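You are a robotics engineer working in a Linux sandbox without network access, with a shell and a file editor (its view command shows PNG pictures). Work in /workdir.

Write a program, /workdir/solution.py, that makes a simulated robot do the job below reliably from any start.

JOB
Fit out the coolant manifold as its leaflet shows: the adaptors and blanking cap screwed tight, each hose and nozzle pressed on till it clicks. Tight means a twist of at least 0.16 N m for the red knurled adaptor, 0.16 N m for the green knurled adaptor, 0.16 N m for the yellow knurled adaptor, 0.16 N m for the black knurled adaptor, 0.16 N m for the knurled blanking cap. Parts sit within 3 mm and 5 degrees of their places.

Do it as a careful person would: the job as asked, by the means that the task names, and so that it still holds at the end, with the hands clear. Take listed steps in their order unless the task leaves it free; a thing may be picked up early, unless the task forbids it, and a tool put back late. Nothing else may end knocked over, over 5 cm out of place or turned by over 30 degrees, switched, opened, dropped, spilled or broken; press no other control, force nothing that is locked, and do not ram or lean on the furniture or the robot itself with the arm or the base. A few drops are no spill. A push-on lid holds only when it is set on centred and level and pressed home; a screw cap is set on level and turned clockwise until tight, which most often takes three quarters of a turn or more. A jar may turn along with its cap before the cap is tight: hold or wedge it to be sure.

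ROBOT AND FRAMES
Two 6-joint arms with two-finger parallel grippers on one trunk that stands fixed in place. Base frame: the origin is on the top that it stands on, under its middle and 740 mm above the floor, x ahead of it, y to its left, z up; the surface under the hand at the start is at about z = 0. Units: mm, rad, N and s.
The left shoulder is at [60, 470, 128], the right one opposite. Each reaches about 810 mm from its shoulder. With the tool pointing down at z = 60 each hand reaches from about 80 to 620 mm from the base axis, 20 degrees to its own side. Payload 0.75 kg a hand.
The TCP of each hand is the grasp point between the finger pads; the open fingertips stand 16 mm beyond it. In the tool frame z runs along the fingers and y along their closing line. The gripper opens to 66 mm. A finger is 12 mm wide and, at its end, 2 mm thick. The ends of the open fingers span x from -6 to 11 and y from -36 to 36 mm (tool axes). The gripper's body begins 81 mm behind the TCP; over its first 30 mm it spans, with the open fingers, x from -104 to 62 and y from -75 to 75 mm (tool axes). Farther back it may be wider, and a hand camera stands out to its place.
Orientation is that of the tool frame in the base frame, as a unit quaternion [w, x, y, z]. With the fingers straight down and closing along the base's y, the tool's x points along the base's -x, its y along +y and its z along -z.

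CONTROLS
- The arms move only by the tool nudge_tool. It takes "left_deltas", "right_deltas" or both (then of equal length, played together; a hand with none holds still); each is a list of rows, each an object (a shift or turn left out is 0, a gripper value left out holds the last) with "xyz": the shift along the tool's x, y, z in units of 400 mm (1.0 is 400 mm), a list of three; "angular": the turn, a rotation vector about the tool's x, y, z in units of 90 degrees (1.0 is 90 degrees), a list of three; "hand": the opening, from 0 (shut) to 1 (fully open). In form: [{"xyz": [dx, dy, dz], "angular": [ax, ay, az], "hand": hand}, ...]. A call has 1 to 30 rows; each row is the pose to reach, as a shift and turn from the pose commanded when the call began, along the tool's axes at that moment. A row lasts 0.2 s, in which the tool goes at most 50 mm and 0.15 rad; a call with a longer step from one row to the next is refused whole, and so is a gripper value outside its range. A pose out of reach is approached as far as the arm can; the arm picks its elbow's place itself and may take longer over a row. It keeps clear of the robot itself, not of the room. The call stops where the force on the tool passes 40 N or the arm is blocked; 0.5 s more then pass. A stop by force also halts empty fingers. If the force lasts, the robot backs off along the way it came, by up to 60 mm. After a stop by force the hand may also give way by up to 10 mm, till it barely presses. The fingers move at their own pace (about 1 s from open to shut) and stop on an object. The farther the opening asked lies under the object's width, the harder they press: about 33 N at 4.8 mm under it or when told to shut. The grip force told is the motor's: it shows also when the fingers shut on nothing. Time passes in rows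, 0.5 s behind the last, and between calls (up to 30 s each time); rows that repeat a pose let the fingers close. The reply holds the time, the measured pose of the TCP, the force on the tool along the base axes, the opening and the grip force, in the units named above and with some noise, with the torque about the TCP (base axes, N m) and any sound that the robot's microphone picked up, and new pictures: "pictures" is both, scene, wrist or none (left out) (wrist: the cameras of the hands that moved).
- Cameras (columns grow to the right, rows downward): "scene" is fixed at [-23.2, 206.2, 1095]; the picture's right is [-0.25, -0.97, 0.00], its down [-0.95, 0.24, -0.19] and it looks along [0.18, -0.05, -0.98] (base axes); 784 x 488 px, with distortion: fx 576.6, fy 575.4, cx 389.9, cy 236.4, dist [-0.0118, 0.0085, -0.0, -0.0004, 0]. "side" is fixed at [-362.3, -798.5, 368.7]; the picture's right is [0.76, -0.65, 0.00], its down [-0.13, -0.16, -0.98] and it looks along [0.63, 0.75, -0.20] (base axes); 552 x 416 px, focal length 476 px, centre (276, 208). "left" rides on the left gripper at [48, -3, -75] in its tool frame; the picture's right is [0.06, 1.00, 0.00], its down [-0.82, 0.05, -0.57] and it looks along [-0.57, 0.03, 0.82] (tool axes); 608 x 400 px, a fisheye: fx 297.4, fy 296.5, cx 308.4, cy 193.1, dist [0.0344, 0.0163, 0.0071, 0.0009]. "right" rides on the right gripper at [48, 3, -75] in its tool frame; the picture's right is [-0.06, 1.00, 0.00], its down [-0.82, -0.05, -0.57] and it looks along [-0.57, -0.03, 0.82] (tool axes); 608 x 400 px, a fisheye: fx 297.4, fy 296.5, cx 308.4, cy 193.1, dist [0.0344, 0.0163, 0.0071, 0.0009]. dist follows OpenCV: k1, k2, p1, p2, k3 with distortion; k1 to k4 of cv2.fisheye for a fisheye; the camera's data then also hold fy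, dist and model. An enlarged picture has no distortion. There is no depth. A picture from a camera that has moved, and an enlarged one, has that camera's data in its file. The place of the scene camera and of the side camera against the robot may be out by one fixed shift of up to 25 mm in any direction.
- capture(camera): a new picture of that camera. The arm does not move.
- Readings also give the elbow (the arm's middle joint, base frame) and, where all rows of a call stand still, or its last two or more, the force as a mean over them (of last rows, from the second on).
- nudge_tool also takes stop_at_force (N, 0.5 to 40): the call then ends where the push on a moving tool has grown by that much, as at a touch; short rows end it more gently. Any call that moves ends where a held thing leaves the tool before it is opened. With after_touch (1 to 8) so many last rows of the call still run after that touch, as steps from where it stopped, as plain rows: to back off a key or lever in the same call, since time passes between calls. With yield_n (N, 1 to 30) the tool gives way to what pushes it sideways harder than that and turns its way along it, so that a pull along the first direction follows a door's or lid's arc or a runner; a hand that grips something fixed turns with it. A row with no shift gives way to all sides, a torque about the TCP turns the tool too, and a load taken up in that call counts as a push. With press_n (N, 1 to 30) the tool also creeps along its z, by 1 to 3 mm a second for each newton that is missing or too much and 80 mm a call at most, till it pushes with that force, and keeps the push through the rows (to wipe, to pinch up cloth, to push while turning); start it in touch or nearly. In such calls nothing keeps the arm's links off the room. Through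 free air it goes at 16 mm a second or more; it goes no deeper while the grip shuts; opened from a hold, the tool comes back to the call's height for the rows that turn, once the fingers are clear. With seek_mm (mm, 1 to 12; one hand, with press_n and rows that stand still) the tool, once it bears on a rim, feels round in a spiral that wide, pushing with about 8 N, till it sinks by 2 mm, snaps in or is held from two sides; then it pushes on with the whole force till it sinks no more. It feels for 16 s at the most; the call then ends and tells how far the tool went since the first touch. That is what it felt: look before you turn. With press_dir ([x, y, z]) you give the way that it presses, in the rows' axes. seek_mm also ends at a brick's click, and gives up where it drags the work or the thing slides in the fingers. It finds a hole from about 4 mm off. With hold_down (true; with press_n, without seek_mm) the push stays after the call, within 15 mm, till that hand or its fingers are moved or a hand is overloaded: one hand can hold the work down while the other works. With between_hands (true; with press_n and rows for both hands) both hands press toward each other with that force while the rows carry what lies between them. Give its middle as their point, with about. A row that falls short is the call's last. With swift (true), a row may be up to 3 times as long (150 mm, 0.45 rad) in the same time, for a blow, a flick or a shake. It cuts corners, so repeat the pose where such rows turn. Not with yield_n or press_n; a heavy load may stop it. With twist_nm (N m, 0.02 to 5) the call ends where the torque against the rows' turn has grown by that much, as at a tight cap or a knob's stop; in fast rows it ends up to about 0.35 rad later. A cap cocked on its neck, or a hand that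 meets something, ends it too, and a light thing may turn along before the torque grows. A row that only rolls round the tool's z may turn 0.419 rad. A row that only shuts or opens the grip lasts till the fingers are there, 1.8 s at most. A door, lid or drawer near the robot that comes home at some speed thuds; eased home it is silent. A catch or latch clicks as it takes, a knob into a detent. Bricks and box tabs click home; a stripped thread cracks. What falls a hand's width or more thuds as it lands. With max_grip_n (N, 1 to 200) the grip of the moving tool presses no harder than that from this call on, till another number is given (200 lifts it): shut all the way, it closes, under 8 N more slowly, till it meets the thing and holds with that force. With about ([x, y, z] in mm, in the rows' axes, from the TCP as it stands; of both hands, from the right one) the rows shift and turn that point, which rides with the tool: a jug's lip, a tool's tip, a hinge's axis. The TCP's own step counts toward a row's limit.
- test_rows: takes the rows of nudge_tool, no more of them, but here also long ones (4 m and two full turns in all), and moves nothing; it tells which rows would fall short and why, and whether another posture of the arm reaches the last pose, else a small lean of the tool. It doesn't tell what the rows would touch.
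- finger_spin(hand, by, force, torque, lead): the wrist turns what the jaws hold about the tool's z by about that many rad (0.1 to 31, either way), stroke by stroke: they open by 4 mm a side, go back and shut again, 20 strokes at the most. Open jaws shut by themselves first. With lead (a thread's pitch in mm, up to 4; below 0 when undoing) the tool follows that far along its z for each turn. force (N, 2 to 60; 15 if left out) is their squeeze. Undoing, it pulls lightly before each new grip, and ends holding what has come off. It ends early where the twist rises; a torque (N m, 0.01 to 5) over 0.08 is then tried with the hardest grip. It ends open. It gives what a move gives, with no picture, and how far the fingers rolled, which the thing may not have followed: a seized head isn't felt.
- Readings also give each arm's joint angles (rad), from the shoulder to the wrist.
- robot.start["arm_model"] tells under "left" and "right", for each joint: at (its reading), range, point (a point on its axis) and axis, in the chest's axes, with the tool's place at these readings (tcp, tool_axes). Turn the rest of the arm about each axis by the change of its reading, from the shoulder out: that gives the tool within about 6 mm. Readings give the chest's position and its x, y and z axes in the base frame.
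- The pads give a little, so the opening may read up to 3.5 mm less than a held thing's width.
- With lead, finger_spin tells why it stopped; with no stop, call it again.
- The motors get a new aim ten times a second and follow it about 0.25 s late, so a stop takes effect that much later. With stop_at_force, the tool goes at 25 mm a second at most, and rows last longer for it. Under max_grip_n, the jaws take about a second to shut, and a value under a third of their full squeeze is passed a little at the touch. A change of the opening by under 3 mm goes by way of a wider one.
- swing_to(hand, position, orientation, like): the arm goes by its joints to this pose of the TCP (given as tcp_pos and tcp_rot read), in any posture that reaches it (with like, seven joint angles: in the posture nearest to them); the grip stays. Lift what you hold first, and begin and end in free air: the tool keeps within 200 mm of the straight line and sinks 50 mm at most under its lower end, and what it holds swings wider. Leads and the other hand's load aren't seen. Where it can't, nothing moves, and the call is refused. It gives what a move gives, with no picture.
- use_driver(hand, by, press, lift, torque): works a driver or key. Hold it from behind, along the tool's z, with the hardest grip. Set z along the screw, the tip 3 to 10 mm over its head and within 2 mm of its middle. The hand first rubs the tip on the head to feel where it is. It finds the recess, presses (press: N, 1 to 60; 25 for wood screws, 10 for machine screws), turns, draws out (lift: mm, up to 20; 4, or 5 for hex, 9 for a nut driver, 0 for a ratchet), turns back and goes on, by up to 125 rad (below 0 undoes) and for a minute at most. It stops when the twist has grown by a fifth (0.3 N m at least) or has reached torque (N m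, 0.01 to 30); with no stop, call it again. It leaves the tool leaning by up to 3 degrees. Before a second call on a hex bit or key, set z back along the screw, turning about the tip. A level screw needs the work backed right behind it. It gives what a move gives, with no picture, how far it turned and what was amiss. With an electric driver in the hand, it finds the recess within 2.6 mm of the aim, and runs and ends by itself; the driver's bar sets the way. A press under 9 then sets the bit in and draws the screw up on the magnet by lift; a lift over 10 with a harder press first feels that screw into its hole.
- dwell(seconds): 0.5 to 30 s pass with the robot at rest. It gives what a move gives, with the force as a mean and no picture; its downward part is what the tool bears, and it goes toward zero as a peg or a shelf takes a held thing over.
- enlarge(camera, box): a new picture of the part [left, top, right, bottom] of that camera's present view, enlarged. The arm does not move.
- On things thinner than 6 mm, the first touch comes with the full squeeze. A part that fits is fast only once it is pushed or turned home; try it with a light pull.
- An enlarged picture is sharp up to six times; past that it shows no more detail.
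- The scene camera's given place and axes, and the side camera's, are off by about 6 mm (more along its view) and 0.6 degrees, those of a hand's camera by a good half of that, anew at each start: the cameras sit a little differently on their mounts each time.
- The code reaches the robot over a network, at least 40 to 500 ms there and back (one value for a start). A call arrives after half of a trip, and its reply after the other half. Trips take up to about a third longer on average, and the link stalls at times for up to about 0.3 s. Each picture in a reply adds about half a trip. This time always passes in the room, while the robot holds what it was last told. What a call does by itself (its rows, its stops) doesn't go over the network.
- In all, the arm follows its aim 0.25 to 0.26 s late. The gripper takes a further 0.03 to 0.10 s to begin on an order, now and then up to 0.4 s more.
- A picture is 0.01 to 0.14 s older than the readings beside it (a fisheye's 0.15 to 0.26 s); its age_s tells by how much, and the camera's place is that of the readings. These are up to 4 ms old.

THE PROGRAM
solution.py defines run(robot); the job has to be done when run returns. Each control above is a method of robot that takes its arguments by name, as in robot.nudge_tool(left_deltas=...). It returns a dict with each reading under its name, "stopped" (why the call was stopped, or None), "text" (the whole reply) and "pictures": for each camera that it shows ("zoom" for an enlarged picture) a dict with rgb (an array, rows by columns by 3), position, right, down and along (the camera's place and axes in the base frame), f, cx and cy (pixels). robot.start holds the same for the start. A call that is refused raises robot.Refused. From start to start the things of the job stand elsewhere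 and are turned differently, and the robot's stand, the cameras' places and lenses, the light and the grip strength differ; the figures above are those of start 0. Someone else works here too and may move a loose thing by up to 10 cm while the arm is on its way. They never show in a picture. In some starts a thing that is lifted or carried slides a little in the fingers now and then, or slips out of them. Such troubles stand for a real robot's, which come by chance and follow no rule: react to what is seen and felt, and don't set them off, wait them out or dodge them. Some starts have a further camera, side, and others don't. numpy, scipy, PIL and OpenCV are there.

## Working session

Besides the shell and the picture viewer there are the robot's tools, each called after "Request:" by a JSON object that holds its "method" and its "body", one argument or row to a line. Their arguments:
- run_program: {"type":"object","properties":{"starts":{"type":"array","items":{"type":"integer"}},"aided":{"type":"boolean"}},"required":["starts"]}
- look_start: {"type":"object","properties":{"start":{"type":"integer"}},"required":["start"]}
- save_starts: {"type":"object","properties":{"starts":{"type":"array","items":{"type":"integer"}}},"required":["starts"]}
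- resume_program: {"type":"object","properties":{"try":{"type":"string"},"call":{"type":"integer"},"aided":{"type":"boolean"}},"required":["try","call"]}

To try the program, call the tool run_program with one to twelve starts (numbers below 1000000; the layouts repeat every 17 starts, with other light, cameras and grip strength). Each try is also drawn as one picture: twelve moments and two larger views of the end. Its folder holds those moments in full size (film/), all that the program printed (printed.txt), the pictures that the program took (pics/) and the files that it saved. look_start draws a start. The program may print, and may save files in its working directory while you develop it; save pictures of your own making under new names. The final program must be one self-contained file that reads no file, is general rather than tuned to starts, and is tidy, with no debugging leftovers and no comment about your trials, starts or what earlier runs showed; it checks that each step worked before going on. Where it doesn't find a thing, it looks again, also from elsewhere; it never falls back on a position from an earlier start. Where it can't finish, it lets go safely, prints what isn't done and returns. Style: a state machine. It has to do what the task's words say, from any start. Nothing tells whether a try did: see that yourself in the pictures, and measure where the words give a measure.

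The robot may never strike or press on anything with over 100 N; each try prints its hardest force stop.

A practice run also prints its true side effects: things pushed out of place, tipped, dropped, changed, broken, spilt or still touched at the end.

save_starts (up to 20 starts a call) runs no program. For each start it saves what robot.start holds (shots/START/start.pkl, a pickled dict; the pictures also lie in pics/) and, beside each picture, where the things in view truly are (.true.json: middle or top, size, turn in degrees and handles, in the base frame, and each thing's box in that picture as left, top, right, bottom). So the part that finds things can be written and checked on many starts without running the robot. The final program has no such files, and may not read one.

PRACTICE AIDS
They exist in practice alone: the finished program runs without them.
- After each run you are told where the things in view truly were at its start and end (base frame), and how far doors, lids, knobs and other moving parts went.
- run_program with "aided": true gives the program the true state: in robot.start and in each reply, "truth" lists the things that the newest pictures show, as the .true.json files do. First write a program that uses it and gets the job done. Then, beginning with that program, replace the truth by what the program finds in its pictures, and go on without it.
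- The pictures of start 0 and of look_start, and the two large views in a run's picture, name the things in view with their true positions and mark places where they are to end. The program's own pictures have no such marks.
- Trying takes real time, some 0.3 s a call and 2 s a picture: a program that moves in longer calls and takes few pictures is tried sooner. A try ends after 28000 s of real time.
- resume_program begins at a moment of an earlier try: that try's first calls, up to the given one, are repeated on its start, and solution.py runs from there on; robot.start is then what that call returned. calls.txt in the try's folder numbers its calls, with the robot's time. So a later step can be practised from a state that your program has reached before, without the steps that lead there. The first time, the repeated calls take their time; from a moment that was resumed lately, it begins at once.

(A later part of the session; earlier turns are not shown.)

```bash
cd /workdir; cat src/10_geometry.py src/20_shapes.py
```

```text
"""Fit out the coolant manifold as its leaflet shows.

The program keeps a model of the bench that it fits to every picture it takes.
The same fit calibrates the cameras and the arms' joint readings.  A state machine
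then takes the parts in the leaflet's order: it finds each one, stands it up or
hands it over by way of the bench where that is needed, fits it and checks it.

Units are mm, rad and N, in the base frame unless a name says otherwise.
"""
import enum
import functools
import heapq
import itertools

import cv2
import numpy as np
from scipy.spatial.transform import Rotation

X, Y, Z = np.eye(3)
DEG = np.pi / 180


# ---------------------------------------------------------------- geometry

def vec(*values):
    return np.array(values, float)


def unit(v):
    return v / np.maximum(np.linalg.norm(v, axis=-1, keepdims=True), 1e-12)


def turn(rotvec):
    return cv2.Rodrigues(np.asarray(rotvec, float))[0]


def rotvec(matrix):
    return Rotation.from_matrix(matrix).as_rotvec()


def angle(a, b):
    return np.arctan2(np.linalg.norm(np.cross(a, b)), np.dot(a, b))


def align(a, b):
    """The smallest rotation that takes direction a to direction b."""
    axis = np.cross(a, b)
    if np.linalg.norm(axis) < 1e-9:
        axis = np.cross(a, X if abs(a[0]) < 0.9 else Y)
    return turn(unit(axis) * angle(a, b))


def skew(v):
    return np.array([[0, -v[2], v[1]], [v[2], 0, -v[0]], [-v[1], v[0], 0]])


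def heading(yaw):
    return vec(np.cos(yaw), np.sin(yaw), 0)


def wrap(a):
    return (a + np.pi) % (2 * np.pi) - np.pi


def ramp(value, zero, one):
    return np.clip((value - zero) / (one - zero), 0, 1)


def circle(radius, spacing):
    count = int(2 * np.pi * radius / spacing) + 4
    return np.arange(count) * 2 * np.pi / count


def grid(*axes):
    return np.stack(np.meshgrid(*axes, indexing="ij"), -1).reshape(-1, len(axes)).astype(float)


class Pose:
    """A rigid placement: origin p and axes R."""

    def __init__(self, p, R=np.eye(3)):
        self.p, self.R = np.array(p, float), R

    def __matmul__(self, other):
        return Pose(self.p + self.R @ other.p, self.R @ other.R)

    @property
    def axis(self):
        return self.R[:, 2]

    def inverse(self):
        return Pose(-self.R.T @ self.p, self.R.T)

    def apply(self, points):
        return points @ self.R.T + self.p

    def local(self, points):
        return (points - self.p) @ self.R

    def shifted(self, shift):
        return Pose(self.p + shift, self.R)

    def moved(self, twist):
        """Shifted by twist[:3] and turned about its own origin by twist[3:]."""
        return Pose(self.p + twist[:3], turn(twist[3:]) @ self.R)


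def tool_down(p, yaw, pitch=0.0):
    """Fingers down, the camera looking towards yaw; pitch swings the fingers that way."""
    return Pose(p, turn(Z * yaw) @ turn(Y * (np.pi - pitch)))


def tool_for(tool, local, target):
    """A tool pose changed as little as it takes to bring a round part, at local in the tool, to target."""
    now = tool @ local
    swing = align(now.axis, target.axis)
    return Pose(target.p + swing @ (tool.p - now.p), swing @ tool.R)


def axis_frame(p, axis):
    """A pose whose z is this axis and whose y is level."""
    return Pose(p, turn(Z * np.arctan2(axis[1], axis[0])) @ turn(Y * angle(axis, Z)))
# ---------------------------------------------------------------- shapes

class Colour:
    """A surface colour: its Lab contrast against the bench, and whether that can change sign."""

    def __init__(self, contrast, either_way=False, hue_width=25):
        self.contrast, self.hue_width = vec(*contrast), hue_width * DEG
        self.probe = np.append(self.contrast / (0.5 * self.contrast @ self.contrast), either_way)

    def likeness(self, lab):
        """How far (0 to 1) white-balanced Lab pixels look like this colour."""
        light, chroma = lab[..., 0], np.hypot(lab[..., 1], lab[..., 2])
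        if self.contrast[0] < 0:
            return ramp(light, 34, 24) * ramp(chroma, 11, 6)
        if self.contrast[0] > 0:
            return ramp(light, 58, 70) * ramp(chroma, 9, 5)
        hue = np.arctan2(lab[..., 2], lab[..., 1]) - np.arctan2(self.contrast[2], self.contrast[1])
        full = np.linalg.norm(self.contrast)
        return (ramp(abs(wrap(hue)), self.hue_width, 0.6 * self.hue_width)
                * ramp(chroma, 0.35 * full, 0.7 * full))


RED = Colour((0, 40, 26), hue_width=15)
GREEN = Colour((0, -32, 20))
YELLOW = Colour((0, 1, 52), hue_width=15)
ORANGE = Colour((0, 42, 50), hue_width=13)
BLUE = Colour((0, 10, -46))
BRASS = Colour((0, 4, 36))
BEIGE = Colour((0, -4, 14))
BROWN = Colour((0, 11, 24), hue_width=18)
BLACK = Colour((-28, 0, 0))
GREY = Colour((18, 0, 0), either_way=True)
PAPER = Colour((25, 0, 0))


def line_edges(lines, eye, spacing):
    """Points, normals and colour probes along straight edges (start, end, outward, probe)."""
    rows = [np.zeros((0, 10))]
    for start, end, outward, probe in lines:
        count = int(np.linalg.norm(end - start) / spacing) + 1
        points = start + np.outer((np.arange(count) + 0.5) / count, end - start)
        normals = unit(np.cross(points - eye, end - start))
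        normals *= np.sign(normals @ outward)[:, None]
        rows.append(np.hstack([points, normals, np.tile(probe, (count, 1))]))
    return np.vstack(rows)


class Lathe:
    """A solid of revolution: its (z, radius) profile from the foot up, and the rings that show on its ends."""
    spacing = 1.5

    def __init__(self, profile, colour=None, ring=0.0, foot_rings=(), steel_from=np.inf):
        self.z, self.r = np.array(profile, float).T
        self.colour, self.ring, self.foot_rings, self.steel_from = colour, ring, foot_rings, steel_from
        self.outlines = {}
        self.height, self.radius = float(self.z[-1]), float(self.r.max())
        self.middle = Z * self.height / 2
        self.size = np.hypot(self.height / 2, self.radius)
        levels = np.linspace(4, self.height - 4, min(int(self.height / 6) + 1, 24))
        self.spheres = np.outer(levels, Z), self.radius_at(levels)
        around = np.array([heading(a) for a in np.arange(10) * np.pi / 5])
        self.skin = np.vstack([around * self.radius_at(z) + Z * z for z in
                               np.linspace(0, self.height, int(self.height / 9) + 2)])

    def radius_at(self, z):
        return np.interp(z, self.z, self.r)

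    def distance(self, points):
        z = points[..., 2]
        side = np.hypot(points[..., 0], points[..., 1]) - self.radius_at(z)
        end = np.maximum(-z, z - self.height)
        return np.hypot(np.maximum(side, 0), np.maximum(end, 0)) + np.minimum(np.maximum(side, end), 0)

    def depth(self, axis):
        """How far the solid reaches below its foot's centre when its axis points along axis."""
        return np.max(self.r * np.hypot(axis[0], axis[1]) - self.z * axis[2])

    def edges(self, eye):
        sight = eye - self.middle
        key = round(angle(sight, Z) / (3 * DEG) - 0.5), round(4 * np.log(np.linalg.norm(sight)))
        if key not in self.outlines:
            slant = (key[0] + 0.5) * 3 * DEG
            self.outlines[key] = self.outline(
                self.middle + np.exp(key[1] / 4) * vec(np.sin(slant), 0, np.cos(slant)))
        spin = Pose(np.zeros(3), turn(Z * np.arctan2(eye[1], eye[0])))
        return transform_edges(self.outlines[key], spin)

    def outline(self, eye):
        """The silhouette and the rings on the nearer end, from an eye in the x-z plane."""
        z, r = np.r_[0, self.z, self.height], np.r_[0, self.r, 0]
        length = np.hypot(np.diff(z), np.diff(r))
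        out, up = np.diff(z) / length, -np.diff(r) / length
        rows = []
        for i in range(1, len(length)):
            facing = out[i] * r[i] - up[i] * (eye[2] - z[i])
            if abs(facing) < abs(out[i] * eye[0]):
                count = int(length[i] / self.spacing) + 1
                rows += [(z[i] + t * (z[i + 1] - z[i]), r[i] + t * (r[i + 1] - r[i]),
                          side * np.arccos(facing / (out[i] * eye[0])), out[i], up[i])
                         for t in (np.arange(count) + 0.5) / count for side in (-1, 1)]
            if out[i - 1] * up[i] > up[i - 1] * out[i]:
                for a in circle(r[i], self.spacing):
                    below, above = (out[k] * (eye[0] * np.cos(a) - r[i]) + up[k] * (eye[2] - z[i])
                                    for k in (i - 1, i))
                    if below * above < 0:
                        w = below / (below - above)
                        rows.append((z[i], r[i], a, out[i - 1] + w * (out[i] - out[i - 1]),
                                     up[i - 1] + w * (up[i] - up[i - 1])))
        z, r, a, out, up = np.array(rows).T
        points = np.stack([r * np.cos(a), r * np.sin(a), z], 1)
        normals = unit(np.stack([out * np.cos(a), out * np.sin(a), up], 1))
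        rays = (points + 0.35 * normals)[:, None] + unit(points - eye)[:, None] * np.arange(-60, 60, 0.7)[:, None]
        edges = np.hstack([points, normals, np.where(z[:, None] > self.steel_from, GREY.probe, self.colour.probe)])
        edges = [edges[(self.distance(rays) > 0).all(1)]]
        if self.ring and eye[2] - self.height > 0.1 * (14 - self.ring) * eye[0] + 20:
            edges.append(self.ring_edges(self.ring, self.height, eye))
        if -eye[2] > 0.3 * eye[0] + 20:
            edges += [self.ring_edges(radius, 0, eye) for radius in self.foot_rings]
        return np.vstack(edges)

    def ring_edges(self, radius, z, eye):
        radial = np.array([heading(a) for a in circle(radius, self.spacing)])
        points = radial * radius + Z * z
        normals = unit(np.cross(points - eye, np.cross(radial, Z)))
        normals *= -np.sign((normals * radial).sum(1))[:, None]
        return np.hstack([points, normals, np.tile(self.colour.probe, (len(points), 1))])


class Block:
    """A box standing on its origin; pictures are matched to its outline, or on bare metal to its top face."""
    spacing = 6.0

    def __init__(self, half_x, half_y, height, colour=None):
        self.half, self.colour, self.height = vec(half_x, half_y, height / 2), colour, height
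        self.middle, self.size = Z * height / 2, np.linalg.norm(self.half)
        self.skin = self.middle + self.half * grid(*[(-1, 1)] * 3)

    def distance(self, points):
        gap = abs(points - self.middle) - self.half
        return np.linalg.norm(np.maximum(gap, 0), axis=-1) + np.minimum(gap.max(-1), 0)

    def hides(self, eye, points):
        with np.errstate(divide="ignore", invalid="ignore"):
            cuts = [(self.middle + side * self.half - eye) / (points - eye) for side in (-1, 1)]
        enter, leave = np.minimum(*cuts).max(-1), np.maximum(*cuts).min(-1)
        return (enter < leave) & (enter > 0) & (enter < 1 - 2 / np.linalg.norm(points - eye, axis=-1))

    def edges(self, eye):
        lines = []
        for out, along in ((X, Y), (-X, Y), (Y, X), (-Y, X)):
            level = -Z if eye @ out > self.half @ abs(out) and not self.colour.probe[3] else Z
            ends = [self.middle + self.half * (out + level + side * along) for side in (-1, 1)]
            lines.append((*ends, out + 0.5 * level, self.colour.probe))
        return line_edges(lines, eye, self.spacing)


class Label:
    """A colour patch on the face of the manifold that looks towards -x."""
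    spacing, middle, size = 2.0, np.zeros(3), 16.0

    def __init__(self, colour):
        self.colour = colour

    def edges(self, eye):
        half = vec(0, 12, 11)
        lines = [(half * (out - along), half * (out + along), out, self.colour.probe)
                 for out, along in ((Z, Y), (-Z, Y), (Y, Z), (-Y, Z))]
        return line_edges(lines if unit(eye)[0] < -0.25 else [], eye, self.spacing)


class OpenFingers:
    """The edges of the fully open fingers that the hand's camera sees against the bench."""
    spacing, middle, size, colour = 2.0, np.zeros(3), 40.0, BLACK

    @classmethod
    def edges(cls, eye):
        near_tip, far_tip, far_root = vec(7.57, 32.85, 16.17), vec(-1.4, 32.65, 15.58), vec(-22.6, 38.3, -46.1)
        back_tip, back_root = vec(8.6, 33.6, 15.7), vec(14.2, 45.1, -11.6)
        lines = [(near_tip, far_tip, -Y), (far_tip, far_root, -Y), (back_tip, back_root, Y)]
        return line_edges([(a * flip, b * flip, out * flip, BLACK.probe) for a, b, out in lines
                           for flip in (vec(1, 1, 1), vec(1, -1, 1))], eye, cls.spacing)


def transform_edges(edges, pose):
    return np.hstack([pose.apply(edges[:, :3]), edges[:, 3:6] @ pose.R.T, edges[:, 6:]])


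def ball(centre, start, end):
    return [(z, np.sqrt(7.33 ** 2 - (z - centre) ** 2)) for z in np.linspace(start, end, 6)]


def adaptor(colour):
    return Lathe([(0, 13), (16.5, 13), (18, 11.5), (18.01, 8.3), (20.5, 5)] + ball(25.9, 21, 31), colour,
                 ring=0 if colour is BLACK else 3.7)


def hose(links):
    profile = []
    for z in np.arange(links) * HOSE_LINK:
        profile += [(z + (z > 0), 10.75), (z + 8.4, 10.75), (z + 11.3, 9.5), (z + HOSE_LINK, 4.6)]
    return Lathe(profile + ball(z + 20.6, z + 18.3, z + 25.5), BLUE, ring=3.7)


def nozzle(colour, spout, **details):
    return Lathe([(0, 10.75), (14, 10.75)] + spout, colour, **details)


HOSE_LINK = 17.55
SHAPES = {
    "red adaptor": adaptor(RED),
    "green adaptor": adaptor(GREEN),
    "yellow adaptor": adaptor(YELLOW),
    "black adaptor": adaptor(BLACK),
    "blanking cap": Lathe([(0, 13), (17, 13), (18, 12.3)], GREY, ring=12.3, foot_rings=(6.9, 13)),
    "longest hose": hose(5),
    "long hose": hose(4),
    "medium hose": hose(3),
    "short hose": hose(2),
    "cone nozzle": nozzle(ORANGE, [(36, 3.2)]),
    "needle nozzle": nozzle(BLACK, [(24, 2.4), (24.01, 2), (50, 2)], steel_from=24),
    "flare nozzle": nozzle(YELLOW, [(19.5, 6.9), (36, 14)], ring=11.4),
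    "stub nozzle": nozzle(GREY, [(24, 6.9)], ring=4.4),
}

# The leaflet: for each port, from the manifold's +y end, its label and its parts from the bottom up.
LEAFLET = [
    (RED, ["red adaptor", "longest hose", "cone nozzle"]),
    (GREEN, ["green adaptor", "medium hose", "needle nozzle"]),
    (None, ["blanking cap"]),
    (YELLOW, ["yellow adaptor", "short hose", "flare nozzle"]),
    (BLACK, ["black adaptor", "long hose", "stub nozzle"]),
]
PORT_PITCH = 54.0
THREAD_LENGTH, THREAD_TURN = 4.2, 6 * np.pi
MANIFOLD = Block(20.3, 135, 35, GREY)
PORT = Lathe([(0, 9.4), (7.5, 9.4), (7.51, 5.5), (17.5, 5.5)], BRASS)
BOARD = Block(120, 57.5, 12, BEIGE)
WHEEL_BOARD = Block(125, 80, 12, BROWN)

# Things that are only kept clear of, each with its place on what carries it.
ON_ROBOT_STAND = [(Lathe([(0, 50), (40, 50), (41, 40), (90, 36), (500, 20)]), (0, 0, 0))]
ON_ROBOT_STAND += [(Lathe([(0, 110), (130, 105)]), (60, y, 0)) for y in (-470, 470)]
ON_MANIFOLD = [(Block(13, 8, 26), (33, 0, 0)), (Block(12, 11, 6), (32, 100, 0)), (Block(12, 11, 6), (32, -100, 0))]
ON_BOARD = [(Lathe([(0, 7), (7, 7)]), (x, y, 12)) for x in (-90, -30, 30, 90) for y in (-30, 30)]
ON_WHEEL_BOARD = [(Block(110, 62, 60), (0, 0, 0)), (Lathe([(0, 32), (70, 32), (71, 20), (200, 20)]), (84, 38, 0))]
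SHEET = Block(40, 215, 300)  # a leaflet on its stand, placed from the middle of its front edge
SHEET_LEAN = Pose(np.zeros(3), turn(Y * 26 * DEG)) @ Pose(vec(40, 0, 0))
WHEEL_SHEET_EDGE = Pose(vec(155, -187, 0))
```

```bash
cd /workdir; cat src/30_model.py
```

```text
# ---------------------------------------------------------------- the model of the bench

class Estimate:
    """The unknown corrections to all frames, with their covariance."""

    def __init__(self):
        self.x, self.cov = np.zeros(0), np.zeros((0, 0))

    def reserve(self, sigma):
        block = slice(len(self.x), len(self.x) + len(sigma))
        self.x, self.cov = np.pad(self.x, (0, len(sigma))), np.pad(self.cov, (0, len(sigma)))
        self.loosen(block, sigma)
        return block

    def loosen(self, block, sigma):
        """Add doubt: a standard deviation for each unknown, or rows that each move several together."""
        self.cov[block, block] += np.diag(np.square(sigma)) if np.ndim(sigma) == 1 else sigma.T @ sigma

    def fade(self, block, keep, sigma):
        """Keep only a share of what is known about a block; the rest returns to 0 +- sigma."""
        self.x[block] *= keep
        self.cov[block] *= keep
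        self.cov[:, block] *= keep
        self.loosen(block, np.sqrt(1 - keep ** 2) * sigma)


def spread(shift, degrees):
    """Standard deviations of a pose: mm along, and degrees about, each axis."""
    return np.r_[np.broadcast_to(shift, 3), np.broadcast_to(degrees, 3) * DEG]


def twist_map(point):
    """Takes a twist about the base origin to the motion of a point and its rotation."""
    return np.block([[np.eye(3), -skew(point)], [np.zeros((3, 3)), np.eye(3)]])


class Frame:
    """A pose on top of a parent frame, corrected by six unknowns in the parent's axes."""

    def __init__(self, estimate, base, sigma, parent=None):
        self.estimate, self.base, self.parent = estimate, base, parent
        self.block = estimate.reserve(sigma)

    def place(self, base, sigma, parent=None):
        self.base, self.parent = base, parent
        self.estimate.fade(self.block, 0, sigma)

    @property
    def local(self):
        return self.base.moved(self.estimate.x[self.block])

    @property
    def pose(self):
        return self.parent.pose @ self.local if self.parent else self.local

    def jacobian(self):
        """The frame's twist about the base origin for a change in each unknown."""
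        if self.parent:
            jacobian, axes = self.parent.jacobian(), self.parent.pose.R
        else:
            jacobian, axes = np.zeros((6, len(self.estimate.x))), np.eye(3)
        jacobian[:, self.block] = twist_map(-self.pose.p) @ np.kron(np.eye(2), axes)
        return jacobian


class Thing(Frame):
    """A frame with a shape."""

    def __init__(self, estimate, shape, base, sigma, parent=None):
        super().__init__(estimate, base, sigma, parent)
        self.shape = shape

    @property
    def middle(self):
        return self.pose.apply(self.shape.middle)


class Fixed:
    """A shape at a known place on a parent frame."""

    def __init__(self, shape, local, parent):
        self.shape, self.local, self.parent = shape, local, parent

    @property
    def pose(self):
        return self.parent.pose @ self.local

    def jacobian(self):
        return self.parent.jacobian()


class Part(Thing):
    """One of the parts; its status is 'lost', 'loose', 'held', 'seated' or 'fitted'."""

    def __init__(self, estimate, name, column, level):
        super().__init__(estimate, SHAPES[name], Pose(np.zeros(3)), np.zeros(6))
        self.name, self.column, self.level, self.status = name, column, level, "lost"
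        self.tries, self.searches, self.alarms, self.turned = 0, 0, 0, 0.0
        self.overlap = 9.0 if level else 5.8  # how far it sinks over its carrier's top when it is just set on


# ---------------------------------------------------------------- pictures

def balanced_lab(rgb):
    """Lab pixels, scaled so that the bench is a middle grey."""
    image = cv2.GaussianBlur(rgb.astype(np.float32) / 255, (0, 0), 0.7)
    some, grey = image[::4, ::4].reshape(-1, 3), np.full(3, 0.5, np.float32)
    for limit in (0.2, 0.08):
        level = some / grey
        plain = (np.ptp(level, axis=1) < limit * level[:, 1]) & (abs(level[:, 1] - 1) < 0.45)
        if plain.sum() > 100:
            grey = np.median(some[plain], axis=0)
    return cv2.cvtColor(np.clip(image * (0.5 / grey), 0, 1), cv2.COLOR_RGB2LAB)


def camera_pose(shot):
    u, _, v = np.linalg.svd(np.stack([shot["right"], shot["down"], shot["along"]], 1))
    return Pose(shot["position"], u @ v)


class Lens:
    """The projection of a pinhole, distorted or fisheye camera."""

    def __init__(self, shot):
        self.focal, self.centre = vec(shot["f"], shot.get("fy", shot["f"])), vec(shot["cx"], shot["cy"])
        k = shot.get("dist", np.zeros(5))
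        if shot.get("model") == "fisheye":
            self.angles = t = np.linspace(0, 1.6, 800)
            self.radii = t * np.polyval([k[3], k[2], k[1], k[0], 1], t * t)
        else:
            self.angles = np.linspace(0, 1.1, 4000)
            t = np.tan(self.angles)
            self.radii = t * np.polyval([k[4], k[1], k[0], 1], t * t)

    def project(self, points):
        off = np.maximum(np.hypot(points[..., 0], points[..., 1]), 1e-9)
        radius = np.interp(np.arctan2(off, points[..., 2]), self.angles, self.radii, right=99)
        return self.centre + self.focal * points[..., :2] * (radius / off)[..., None]

    def rays(self, pixels):
        flat = (pixels - self.centre) / self.focal
        slant = np.interp(np.linalg.norm(flat, axis=-1), self.radii, self.angles)[..., None]
        return np.concatenate([unit(flat) * np.sin(slant), np.cos(slant)], -1)


def sample(image, pixels):
    flat = np.ascontiguousarray(pixels, np.float32).reshape(len(pixels), -1, 2)
    values = cv2.remap(image, flat, None, cv2.INTER_LINEAR, borderMode=cv2.BORDER_REPLICATE)
    return values.reshape(pixels.shape[:-1] + image.shape[2:])


def top_view(shots):
    """Scene pictures redrawn as one picture from the same place, looking straight down."""
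    eye, scale = vec(*shots[0]["position"]), 1.4
    view = {"position": eye, "right": -Y, "down": -X, "along": -Z, "f": scale * eye[2],
            "cx": scale * (490 - eye[1]), "cy": scale * (680 - eye[0])}
    rows, columns = np.mgrid[:int(700 * scale), :int(1040 * scale)].astype(np.float32)
    bench = np.stack([680 - rows / scale, 490 - columns / scale, 0 * rows], -1)
    total, weights = 0, 0
    for shot in shots:
        lens, pose = Lens(shot), camera_pose(shot)
        pixels = np.vstack([lens.project(pose.local(strip)).astype(np.float32) for strip in np.array_split(bench, 20)])
        margin = np.minimum(pixels, np.float32(shot["rgb"].shape[1::-1]) - 1 - pixels).min(-1)
        weight = (ramp(margin, 0, 20) * float(shot["f"]) ** 4)[..., None]
        total, weights = total + weight * sample(shot["rgb"], pixels), weights + weight
    return dict(view, rgb=total / np.maximum(weights, 1e-6), blank=weights[..., 0] == 0)


class Picture:
    """A picture with the camera's estimated pose and what stood in its way."""

    def __init__(self, shot, camera, arm=None):
        self.lab, self.lens, self.camera, self.arm = balanced_lab(shot["rgb"]), Lens(shot), camera, arm
        shown = np.pad(~shot.get("blank", np.zeros(self.lab.shape[:2], bool))[1:-1, 1:-1], 1)
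        self.shown = cv2.erode(shown.astype(np.uint8), np.ones((9, 9)))
        self.pose, self.robot_spheres = camera.pose, []
        if arm:
            self.reading, self.opening = arm.joints.reading, arm.opening
        self.spheres, self.blocks = [], []

    def project(self, points):
        return self.lens.project(self.pose.local(points))

    def put_in_view(self, things):
        self.spheres = self.robot_spheres + [
            (thing, thing.pose.apply(thing.shape.spheres[0]), thing.shape.spheres[1])
            for thing in things if isinstance(thing.shape, Lathe)]
        self.blocks = [(thing, thing.pose) for thing in things if isinstance(thing.shape, Block)]

    def sees(self, points, owner=None):
        """Which points are in the picture with nothing but their owner before them."""
        column, row = np.clip(self.project(points), 0, np.array(self.shown.shape[::-1]) - 1).astype(int).T
        free = self.shown[row, column] > 0
        if not free.any() or (owner and owner.shape is OpenFingers):
            return free
        eye = self.pose.p
        reach = np.linalg.norm(points - eye, axis=1)
        rays = (points - eye) / reach[:, None]
        others = [s for s in self.spheres if s[0] is not owner]
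        if others:
            centres, radii = np.vstack([s[1] for s in others]) - eye, np.concatenate([s[2] for s in others])
            along = rays @ centres.T
            hit = ((centres ** 2).sum(1) - along ** 2 < (radii + 1) ** 2) & (along > 0)
            free &= ~(hit & (along < reach[:, None] + 0.3 * radii)).any(1)
        for thing, pose in self.blocks:
            if thing is not owner:
                free &= ~thing.shape.hides(pose.local(eye), pose.local(points))
        if self.arm:
            mount, steps = self.camera.local, np.arange(20, 115, 4.0)
            path = mount.p + (rays @ self.pose.R @ mount.R.T)[:, None] * steps[:, None]
            free &= ~(inside_fingers(path, self.opening) & (steps < reach[:, None])).any(1)
        return free


class Sighting:
    """The outline of one shape as one picture should show it."""

    def __init__(self, picture, shape, pose, owner=None):
        self.picture, self.shape, self.middle = picture, shape, pose.apply(shape.middle)
        edges = transform_edges(shape.edges(pose.local(picture.pose.p)), pose)
        self.whole = len(edges)
        edges = edges[picture.sees(edges[:, :3], owner)] if len(edges) else edges
        self.points, self.normals, self.probes = edges[:, :3], edges[:, 3:6], edges[:, 6:]
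        self.pixels = picture.project(self.points)
        step = 10 * (picture.project(self.points + 0.1 * self.normals) - self.pixels)
        self.across = unit(step)
        self.scale = np.median(np.linalg.norm(step, axis=1)) if len(edges) else 0.0
        self.grain = max(1.0, self.scale / 2)
        if len(edges):  # colours are fainter in the shade
            light = np.median(sample(picture.lab, self.pixels[:, None])[..., 0])
            self.probes[:, 1:3] *= np.clip(62 / (light + 16), 1, 1.8)

    def __bool__(self):
        return bool(len(self.points) >= 6 and self.scale > 0.45)

    def contrast(self, pixels, half_width, some=slice(None)):
        """The colour step across the outline, were its points at these pixels; about 1 at a true edge."""
        across, probes = half_width * self.across[some, None], self.probes[some, None]
        step = sample(self.picture.lab, pixels - across) - sample(self.picture.lab, pixels + across)
        value = (step * probes[..., :3]).sum(-1)
        return np.where(probes[..., 3] > 0, abs(value), value)

    def scores(self, shifts, half_width):
        """How well the outline fits when shifted by each of these pixel offsets."""
        some = slice(None, None, len(self.points) // 40 + 1)
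        contrast = self.contrast(self.pixels[some, None] + shifts, max(half_width, 1.5 * self.grain), some)
        return np.clip(contrast, -0.3, 1).mean(0)

    def find_edges(self, reach):
        """For each point, the pixel offset to the best edge near it, and how far to trust that."""
        reach = reach * self.grain
        offsets = np.linspace(-2.5, 2.5, 41) * reach
        value = self.contrast(self.pixels[:, None] + self.across[:, None] * offsets[:, None], self.grain)
        peak = np.pad((value[:, 1:-1] >= value[:, 2:]) & (value[:, 1:-1] > value[:, :-2]), ((0, 0), (1, 1)))
        value = np.minimum(value, 1.5) * peak
        best = (value * np.exp(-0.2 * (offsets / reach) ** 2)).argmax(1)
        strength = ramp(value[np.arange(len(best)), best], 0.15, 0.5)
        return offsets[best], strength / (1 + (offsets[best] / reach) ** 4)

    def equations(self, offsets, trust, noise):
        """Normal equations for the shape's twist against the camera, with blur and model error taken out."""
        noise, lever = noise * self.grain, np.cross(self.points - self.middle, self.normals)
        rows = np.hstack([self.normals, lever, self.normals, lever, np.ones((len(lever), 1))])
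        weight = trust * min(1, self.shape.spacing * self.scale / 3) * (self.scale / noise) ** 2
        h, b = rows.T * weight @ rows, rows.T * weight @ (offsets / self.scale)
        slack = 0.1 + 0.25 * noise / self.scale
        h[6:, 6:] += np.diag(np.r_[[slack] * 3, [slack / self.shape.size] * 3, 2 * slack] ** -2)
        share = np.linalg.solve(h[6:, 6:], h[6:, :6]).T
        about = twist_map(self.middle)
        return about.T @ (h[:6, :6] - share @ h[6:, :6]) @ about, about.T @ (b[:6] - share @ b[6:])

    def support(self):
        """The share of the visible outline that the picture confirms."""
        return self.find_edges(1.2)[1].mean()


def absorb(estimate, picture, things, searches):
    """Correct the estimate so that the things' outlines fit the picture, after so many coarse searches for them."""
    prior, prior_cov = estimate.x.copy(), estimate.cov.copy()

    def sightings():
        picture.pose, own = picture.camera.pose, picture.camera.jacobian()
        picture.put_in_view(things)
        found = [(thing, Sighting(picture, thing.shape, thing.pose, thing)) for thing in things if thing.shape.colour]
        return [(thing, seen, thing.jacobian() - own) for thing, seen in found if seen]

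    def solve(measured):
        h, b = np.zeros_like(prior_cov), np.zeros_like(prior)
        for motion, (h_twist, b_twist) in measured:
            h += motion.T @ h_twist @ motion
            b += motion.T @ b_twist
        gain = np.linalg.inv(np.eye(len(b)) + prior_cov @ h)
        estimate.x += gain @ (prior_cov @ b - (estimate.x - prior))
        estimate.cov = gain @ prior_cov
        estimate.cov = (estimate.cov + estimate.cov.T) / 2

    for _ in range(searches):
        small = [entry for entry in sightings() if entry[1].shape.size < 60]
        doubts = [pixel_doubt(seen, motion @ estimate.cov @ motion.T) for _, seen, motion in small]
        if max(doubts, default=0) < 2:
            break
        solve([(motion, seen.equations(seen.across @ shift, np.ones(len(seen.points)), 5.0))
               for (_, seen, motion), shift in zip(small, search(picture, small, doubts)) if shift is not None])
    for reach in (3, 2, 1.5, 1, 1):
        solve([(motion, seen.equations(*seen.find_edges(reach), 0.6 * reach)) for _, seen, motion in sightings()])
    picture.pose = picture.camera.pose
    picture.put_in_view(things)


def pixel_doubt(seen, cov):
    sight = unit(seen.middle - seen.picture.pose.p)
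    sideways = (np.eye(3) - np.outer(sight, sight)) @ twist_map(seen.middle)[:3]
    return seen.scale * np.sqrt(max(np.linalg.eigvalsh(sideways @ cov @ sideways.T)[-1], 0))


def search(picture, entries, doubts):
    """Where each outline is in the picture, as a pixel shift; things on the bench shift together."""
    on_bench = [not (picture.arm and thing.parent is picture.arm.tool) for thing, _, _ in entries]
    bench_doubts = [doubt for doubt, flag in zip(doubts, on_bench) if flag]
    common = np.zeros(2)
    if bench_doubts and min(bench_doubts) > 5:
        steps = np.arange(-27, 28) * 3.0
        shifts, votes = grid(steps, steps), 0
        for (_, seen, _), flag in zip(entries, on_bench):
            if flag:
                scores = seen.scores(shifts, 2.5).reshape(len(steps), -1).astype(np.float32)
                best_near = cv2.GaussianBlur(cv2.dilate(scores, np.ones((7, 7))), (0, 0), 1.5)
                votes = votes + np.sqrt(len(seen.points)) * best_near.ravel() ** 2
        common = shifts[np.argmax(votes * np.exp(-0.02 * (shifts ** 2).sum(1) / np.median(bench_doubts) ** 2))]
        doubts = [min(doubt, 6) if flag else doubt for doubt, flag in zip(doubts, on_bench)]
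    found = []
    for (_, seen, _), doubt, flag in zip(entries, doubts, on_bench):
        steps = np.linspace(-1, 1, 25) * min(3 * doubt + 3, 42)
        shifts = grid(steps, steps)
        scores = seen.scores(shifts + flag * common, steps[1] - steps[0])
        best = np.argmax(scores * np.exp(-0.3 * (shifts ** 2).sum(1) / steps[0] ** 2))
        found.append(shifts[best] + flag * common if scores[best] > 0.5 else None)
    return found
```

```bash
cd /workdir; cat src/40_arm.py
```

```text
# ---------------------------------------------------------------- the arms

UPPER_ARM, FOREARM, HAND_LENGTH, ELBOW_BEND = 305.9, 300.0, 200.0, 0.196
JOINT_LOW = vec(-3.05, -1.81, 0.42, -3.05, 0.3, -3.05)
JOINT_HIGH = vec(3.05, 1.22, 3.1, 3.05, 2.19, 3.05)
SAG = vec(0, -20, -6, 0, 0, 0) / 1000  # a joint's aim less its reading, were there no friction
PLAY = vec(2, 12, 4, 2, 2, 2) / 1000  # how far friction lets a joint trail its aim
STALL = 0.014  # the shoulder trails by this much more only if the hand is held up
SHOULDER, FINE_JOINTS = 1, vec(0, 1, 0, 1, 1, 0)
FULL_OPENING = 66.0
CONTACT = vec(1.5, 0, 10)  # where the pads bear on a part, in the tool frame

# A finger's cross-sections along the tool's z: its extent in x, and in y beyond half the opening.
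FINGER_Z = vec(-81, -50, -15, 0, 16)
FINGER_X = vec(-32, -27, -12, -7, -1.5), vec(34, 30, 16, 12, 7.6)
FINGER_Y = vec(8, 5.6, 2.5, 1.2, 0), vec(38, 32, 16, 9, 2)


def finger_section(z):
    return [np.interp(z, FINGER_Z, side) for side in FINGER_X + FINGER_Y]


def inside_fingers(points, opening):
    x, y, z = points[..., 0], abs(points[..., 1]) - opening / 2, points[..., 2]
    back, front, inner, outer = finger_section(z)
    return (z < 18.5) & (x > back - 2) & (x < front + 2) & (y > inner - 1.5) & (y < outer + 2)


@functools.lru_cache(64)
def hand_spheres(opening):
    """The fingers as bare points and the gripper's body and cameras as spheres, in the tool frame."""
    rows = []
    for z in (16, 11, 6, 0, -7, -15, -23, -32, -41, -50, -65):
        back, front, inner, outer = finger_section(z)
        rows += [(x, side * (opening / 2 + y), z, 0) for side in (-1, 1) for y in (inner, outer)
                 for x in np.linspace(back, front, 3 if z > -20 else 5)]
    rows += [(x, y, -94, 14) for x in (-20, 0, 20) for y in np.linspace(-62, 62, 7)]
    rows += [(50, y, z, 15) for y in (-12, 12) for z in (-79, -100)]
    rows += [(x, y, z, 17) for x in (-88, -65, -42) for y in (-12, 12) for z in (-110, -135)]
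    rows += [(0, 0, z, 42) for z in (-125, -160, -200)]
    rows = np.array(rows, float)
    return rows[:, :3], rows[:, 3]


class Joints:
    """An arm's kinematics; as a frame, the tool's pose from the joint readings and their unknown offsets."""

    def __init__(self, estimate, shoulder):
        self.estimate, self.shoulder, self.reading = estimate, shoulder, None
        self.block = estimate.reserve(vec(1.5, 1.5, 1.5, 2.5, 2.5, 2.5) * DEG)

    @property
    def offsets(self):
        return self.estimate.x[self.block]

    @property
    def pose(self):
        return self.forward(self.reading + self.offsets)

    def chain(self, q):
        """The six joint axes, a point on each, and the tool's pose."""
        waist = turn(Z * q[0])
        elbow = self.shoulder + waist @ turn(Y * (q[1] + ELBOW_BEND))[:, 2] * UPPER_ARM
        forearm = waist @ turn(Y * (q[1] + q[2]))
        wrist = elbow + forearm[:, 2] * FOREARM
        hand = forearm @ turn(Z * q[3]) @ turn(Y * q[4])
        axes = np.array([Z, waist[:, 1], waist[:, 1], forearm[:, 2], hand[:, 1], hand[:, 2]])
        points = np.array([self.shoulder, self.shoulder, elbow, wrist, wrist, wrist])
        return axes, points, Pose(wrist + hand[:, 2] * HAND_LENGTH, hand @ turn(Z * q[5]))

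    def forward(self, q):
        return self.chain(q)[2]

    def inverse(self, pose):
        """Joint angles for a pose; out of reach, those of the stretched arm."""
        w = pose.p - pose.axis * HAND_LENGTH - self.shoulder
        waist = np.arctan2(w[1], w[0])
        elbow = np.arccos(np.clip((w @ w - UPPER_ARM ** 2 - FOREARM ** 2) / (2 * UPPER_ARM * FOREARM), -1, 1))
        lift = (np.arctan2(np.hypot(w[0], w[1]), w[2])
                - np.arctan2(FOREARM * np.sin(elbow), UPPER_ARM + FOREARM * np.cos(elbow)))
        m = (turn(Z * waist) @ turn(Y * (lift + elbow))).T @ pose.R
        return vec(waist, lift - ELBOW_BEND, elbow + ELBOW_BEND, np.arctan2(m[1, 2], m[0, 2]),
                   np.arccos(np.clip(m[2, 2], -1, 1)), np.arctan2(m[2, 1], -m[2, 0]))

    def jacobian(self):
        axes, points, _ = self.chain(self.reading + self.offsets)
        jacobian = np.zeros((6, len(self.estimate.x)))
        jacobian[:, self.block] = np.vstack([np.cross(points, axes).T, axes.T])
        return jacobian

    def link_spheres(self, q):
        _, points, _ = self.chain(q)
        steps = np.linspace(0, 1, 7)[:, None]
        centres = np.vstack([points[k] + steps * (points[k + 1] - points[k]) for k in (1, 2)])
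        return centres[4:], np.repeat([55.0, 40.0], len(steps))[4:]

    def between(self, start, end, shift, swing):
        """Evenly spaced angles after start and up to end, the tool moving by no more than these steps."""
        poses = [self.forward(q) for q in np.linspace(start, end, 9)]
        pace = max(max(np.linalg.norm(b.p - a.p) / shift, np.linalg.norm(rotvec(a.R.T @ b.R)) / swing)
                   for a, b in zip(poses, poses[1:]))
        return list(np.linspace(start, end, int(max(8 * pace, abs(end - start).max() / swing)) + 2)[1:])


class Trouble(Exception):
    """A step did not go as planned."""


class Link:
    """The robot's controls, with an ear for parts that click home or pop off again."""

    def __init__(self, robot):
        self.robot, self.start, self.clicks, self.pops = robot, robot.start, 0, 0

    def call(self, control, **arguments):
        try:
            reply = getattr(self.robot, control)(**arguments)
        except self.robot.Refused as refusal:
            raise Trouble(str(refusal)) from refusal
        for line in reply["text"].splitlines():
            if line.startswith("heard"):
                self.clicks += line.count("snap")
                self.pops += line.count("pop")
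        return reply


class Arm:
    """One arm: what it reads, what it was last told, and the frames that ride on it."""
    FLEX = spread(0.7, 0.15)

    def __init__(self, link, estimate, name):
        self.link, self.estimate, self.name = link, estimate, name
        self.side = 1 if name == "left" else -1
        self.joints = Joints(estimate, vec(60, 470 * self.side, 128.2))
        self.read(link.start)
        self.tool = Frame(estimate, Pose(np.zeros(3)), self.FLEX, self.joints)
        mount = self.joints.pose.inverse() @ camera_pose(link.start["pictures"][name])
        self.mount = Pose(vec(48, -3 * self.side, -75), mount.R)
        self.camera = Frame(estimate, self.mount, spread(4, 0.35), self.tool)
        self.fingers = Thing(estimate, OpenFingers, Pose(np.zeros(3)), spread(0.3, 0.1), self.tool)
        self.last_seen = self.aim = self.joints.reading
        self.trail = np.zeros(6)

    def read(self, reply):
        """The joint angles, refined so that they give the finer position reading."""
        reading = np.delete(reply[self.name + "_joint angles"], 2) * vec(-self.side, 1, 1, -self.side, 1, -self.side)
        axes, points, pose = self.joints.chain(reading)
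        motion = np.cross(axes, pose.p - points).T
        self.joints.reading = reading + np.linalg.pinv(motion) @ (reply[self.name + "_tcp_pos"] - pose.p)
        self.opening = reply[self.name + "_opening"]

    def picture(self, shot):
        self.joints.reading = self.joints.inverse(camera_pose(shot) @ self.mount.inverse())
        return Picture(shot, self.camera, self)

    def recall(self, picture):
        """Take up the posture of a picture; the farther from the last, the less is known of the flex."""
        self.joints.reading = picture.reading
        change = np.linalg.norm(picture.reading - self.last_seen)
        self.estimate.fade(self.tool.block, 0.95 * np.exp(-change / 0.4), self.FLEX)
        self.last_seen = picture.reading

    def spheres(self):
        centres, radii = self.joints.link_spheres(self.joints.reading + self.joints.offsets)
        hand, hand_radii = hand_spheres(self.opening)
        return self, np.vstack([centres, self.tool.pose.apply(hand)]), np.r_[radii, hand_radii + 12]

    def solve(self, tool, margin=0.0):
        """The readings at which the tool truly has this pose, or None if the arm can't take it."""
        reading = self.joints.inverse(tool @ self.tool.local.inverse()) - self.joints.offsets
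        return reading if (reading > JOINT_LOW + margin).all() and (reading < JOINT_HIGH - margin).all() else None

    def reach(self, tool):
        reading = self.solve(tool)
        if reading is None:
            raise Trouble("a pose is out of reach")
        return reading

    def raised(self, reading, rise):
        """A posture with the hand higher, and drawn in if the arm is too short for that."""
        pose = self.joints.forward(reading).shifted(Z * rise)
        wrist = pose.p - pose.axis * HAND_LENGTH - self.joints.shoulder
        room = np.sqrt(max(595 ** 2 - wrist[2] ** 2, 1)) / np.linalg.norm(wrist[:2])
        pose = pose.shifted(wrist * (X + Y) * min(room - 1, 0))
        higher = reading + wrap(self.joints.inverse(pose) - reading)
        return np.clip(higher, JOINT_LOW, JOINT_HIGH) if rise else reading

    def fine_step(self, reading, point, shift):
        """The change of angles that shifts a point of the tool with the waist and the elbow left at rest."""
        axes, points, pose = self.joints.chain(reading + self.joints.offsets)
        motion = np.cross(axes, pose.apply(point) - points).T * FINE_JOINTS
        change = np.linalg.solve(motion.T @ motion + 25 ** 2 * np.eye(6), motion.T @ shift)
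        change[5] = -(change @ axes) @ axes[5]
        return change

    def above(self, tool, height):
        """The pose over this one from which fine steps lead down to it."""
        reading = self.reach(tool)
        reading = reading + self.fine_step(reading, CONTACT, Z * height)
        return self.joints.forward(reading + self.joints.offsets) @ self.tool.local

    def nudge(self, rows, **options):
        reply = self.link.call("nudge_tool", **{self.name + "_deltas": rows}, **options)
        self.read(reply)
        if reply["stopped"] or "press_n" in options:
            self.aim, self.trail = self.joints.reading, np.clip(-SAG, -PLAY, PLAY)
        if reply["stopped"] and not options:
            raise Trouble(reply["stopped"])
        return reply

    def send(self, aims):
        for first in range(0, len(aims), 24):
            base, some = self.joints.forward(self.aim).inverse(), aims[first:first + 24]
            self.aim = some[-1]
            self.nudge([{"xyz": (step.p / 400).tolist(), "angular": (rotvec(step.R) / (np.pi / 2)).tolist()}
                        for step in (base @ self.joints.forward(aim) for aim in some)])

    def follow(self, readings):
        """Move through these readings, taking up a joint's play wherever it turns round."""
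        last, aims = self.joints.reading, []
        self.aim = last + SAG + self.trail
        for reading in readings:
            self.trail = self.trail + (np.sign(reading - last) * PLAY - self.trail) * ramp(abs(reading - last), 0, 0.005)
            aims.append(reading + SAG + self.trail)
            last = reading
        self.send(aims)
        self.trail = np.clip(aims[-1] - SAG - self.joints.reading, -PLAY, PLAY)

    def ease(self, change):
        """Change the joints' aims by a little; returns how far the joints went."""
        before = self.joints.reading
        self.send([self.aim + change])
        self.trail = np.clip(self.trail + change - (self.joints.reading - before), -PLAY, PLAY)
        return self.joints.reading - before

    def travel(self, postures):
        readings = [self.joints.reading]
        for posture in postures:
            readings += self.joints.between(readings[-1], posture, 32, 0.1) + [posture]
        self.follow(readings[1:])

    def settle(self, tool, tolerance, point=CONTACT):
        """Bring a point of the tool over its place: roughly with the whole arm, then finely with the wrist."""
        for attempt in range(7):
            now = self.tool.pose
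            error = tool.apply(point) - now.apply(point)
            sideways = np.linalg.norm(error[:2])
            if attempt < 3 and (sideways > 4 or abs(error[2]) > 5 or angle(now.axis, tool.axis) > 2 * DEG):
                self.glide(tool)
            elif sideways > tolerance:
                self.ease(np.clip(self.fine_step(self.joints.reading, point, error * (X + Y)), -0.04, 0.04))

    def glide(self, tool):
        """Go to a pose near by, slowly and in a straight line."""
        start = self.tool.pose
        twist = np.r_[tool.p - start.p, rotvec(tool.R @ start.R.T)]
        count = int(max(np.linalg.norm(twist[:3]) / 7, np.linalg.norm(twist[3:]) / 0.04)) + 1
        readings = [self.solve(start.moved(twist * k / count)) for k in range(1, count)]
        readings = [self.joints.reading] + [q for q in readings if q is not None] + [self.reach(tool)]
        self.follow([q for a, b in zip(readings, readings[1:]) for q in self.joints.between(a, b, 20, 0.08)])

    def lift(self, rise):
        """Go straight up, as far as the arm can."""
        start, reading = self.tool.pose, self.joints.reading
        readings = [self.solve(start.shifted(Z * z)) for z in np.r_[2, 5, 10:rise:10, rise]]
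        readings = list(itertools.takewhile(lambda q: q is not None and abs(q - reading).max() < 1.5, readings))
        if readings:
            self.follow(readings + readings[-1:])

    def lower(self, tool, point=CONTACT, unsteered=0.0):
        """Creep down to a pose until the hand is there or is held up; returns the height that is left."""
        goal, lag, under_way = tool.apply(point), 0.0, False
        error = goal - self.tool.pose.apply(point)
        while error[2] < -1 and lag < STALL + 3 * PLAY[SHOULDER] * (not under_way):
            shift = 0.7 * error * (X + Y) * (-error[2] > unsteered) + Z * np.clip(error[2] / 4, -5, -2.2)
            change = np.clip(self.fine_step(self.joints.reading, point, shift), -0.04, 0.04)
            lag += change[SHOULDER]
            change[SHOULDER] += 0.7 * (PLAY - self.trail)[SHOULDER] * (not under_way)
            went = self.ease(change)[SHOULDER]
            last, error = error, goal - self.tool.pose.apply(point)
            lever = np.linalg.norm((goal - self.joints.shoulder)[:2])
            if under_way:
                lag = max(lag - (error[2] - last[2]) / lever, 0)
            elif went > 0.003:
                lag, under_way = 0.0, True
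        if error[2] < -1:
            self.relax()
        return -error[2]

    def relax(self):
        """Take off a downward push, by less than would turn it into a pull."""
        self.ease(-STALL * np.eye(6)[SHOULDER])

    def grip(self, opening):
        self.nudge([{"hand": opening / FULL_OPENING}] * 2)

    def roll(self, by, **options):
        """Turn the hand about its own axis, clockwise as seen from behind."""
        steps = np.linspace(0, by, int(abs(by) / 0.35) + 2)[1:]
        self.aim = self.aim + vec(0, 0, 0, 0, 0, by)
        return self.nudge([{"angular": [0, 0, step / (np.pi / 2)]} for step in steps], **options)

    def twist(self, by):
        """Turn the hand on by a little and hold it there; returns the torque against it."""
        self.aim = self.aim + vec(0, 0, 0, 0, 0, by)
        reply = self.nudge([{"angular": [0, 0, by / (np.pi / 2)]}] * 4)
        return -self.joints.forward(self.joints.reading).axis @ reply[self.name + "_ft_torque"]
```

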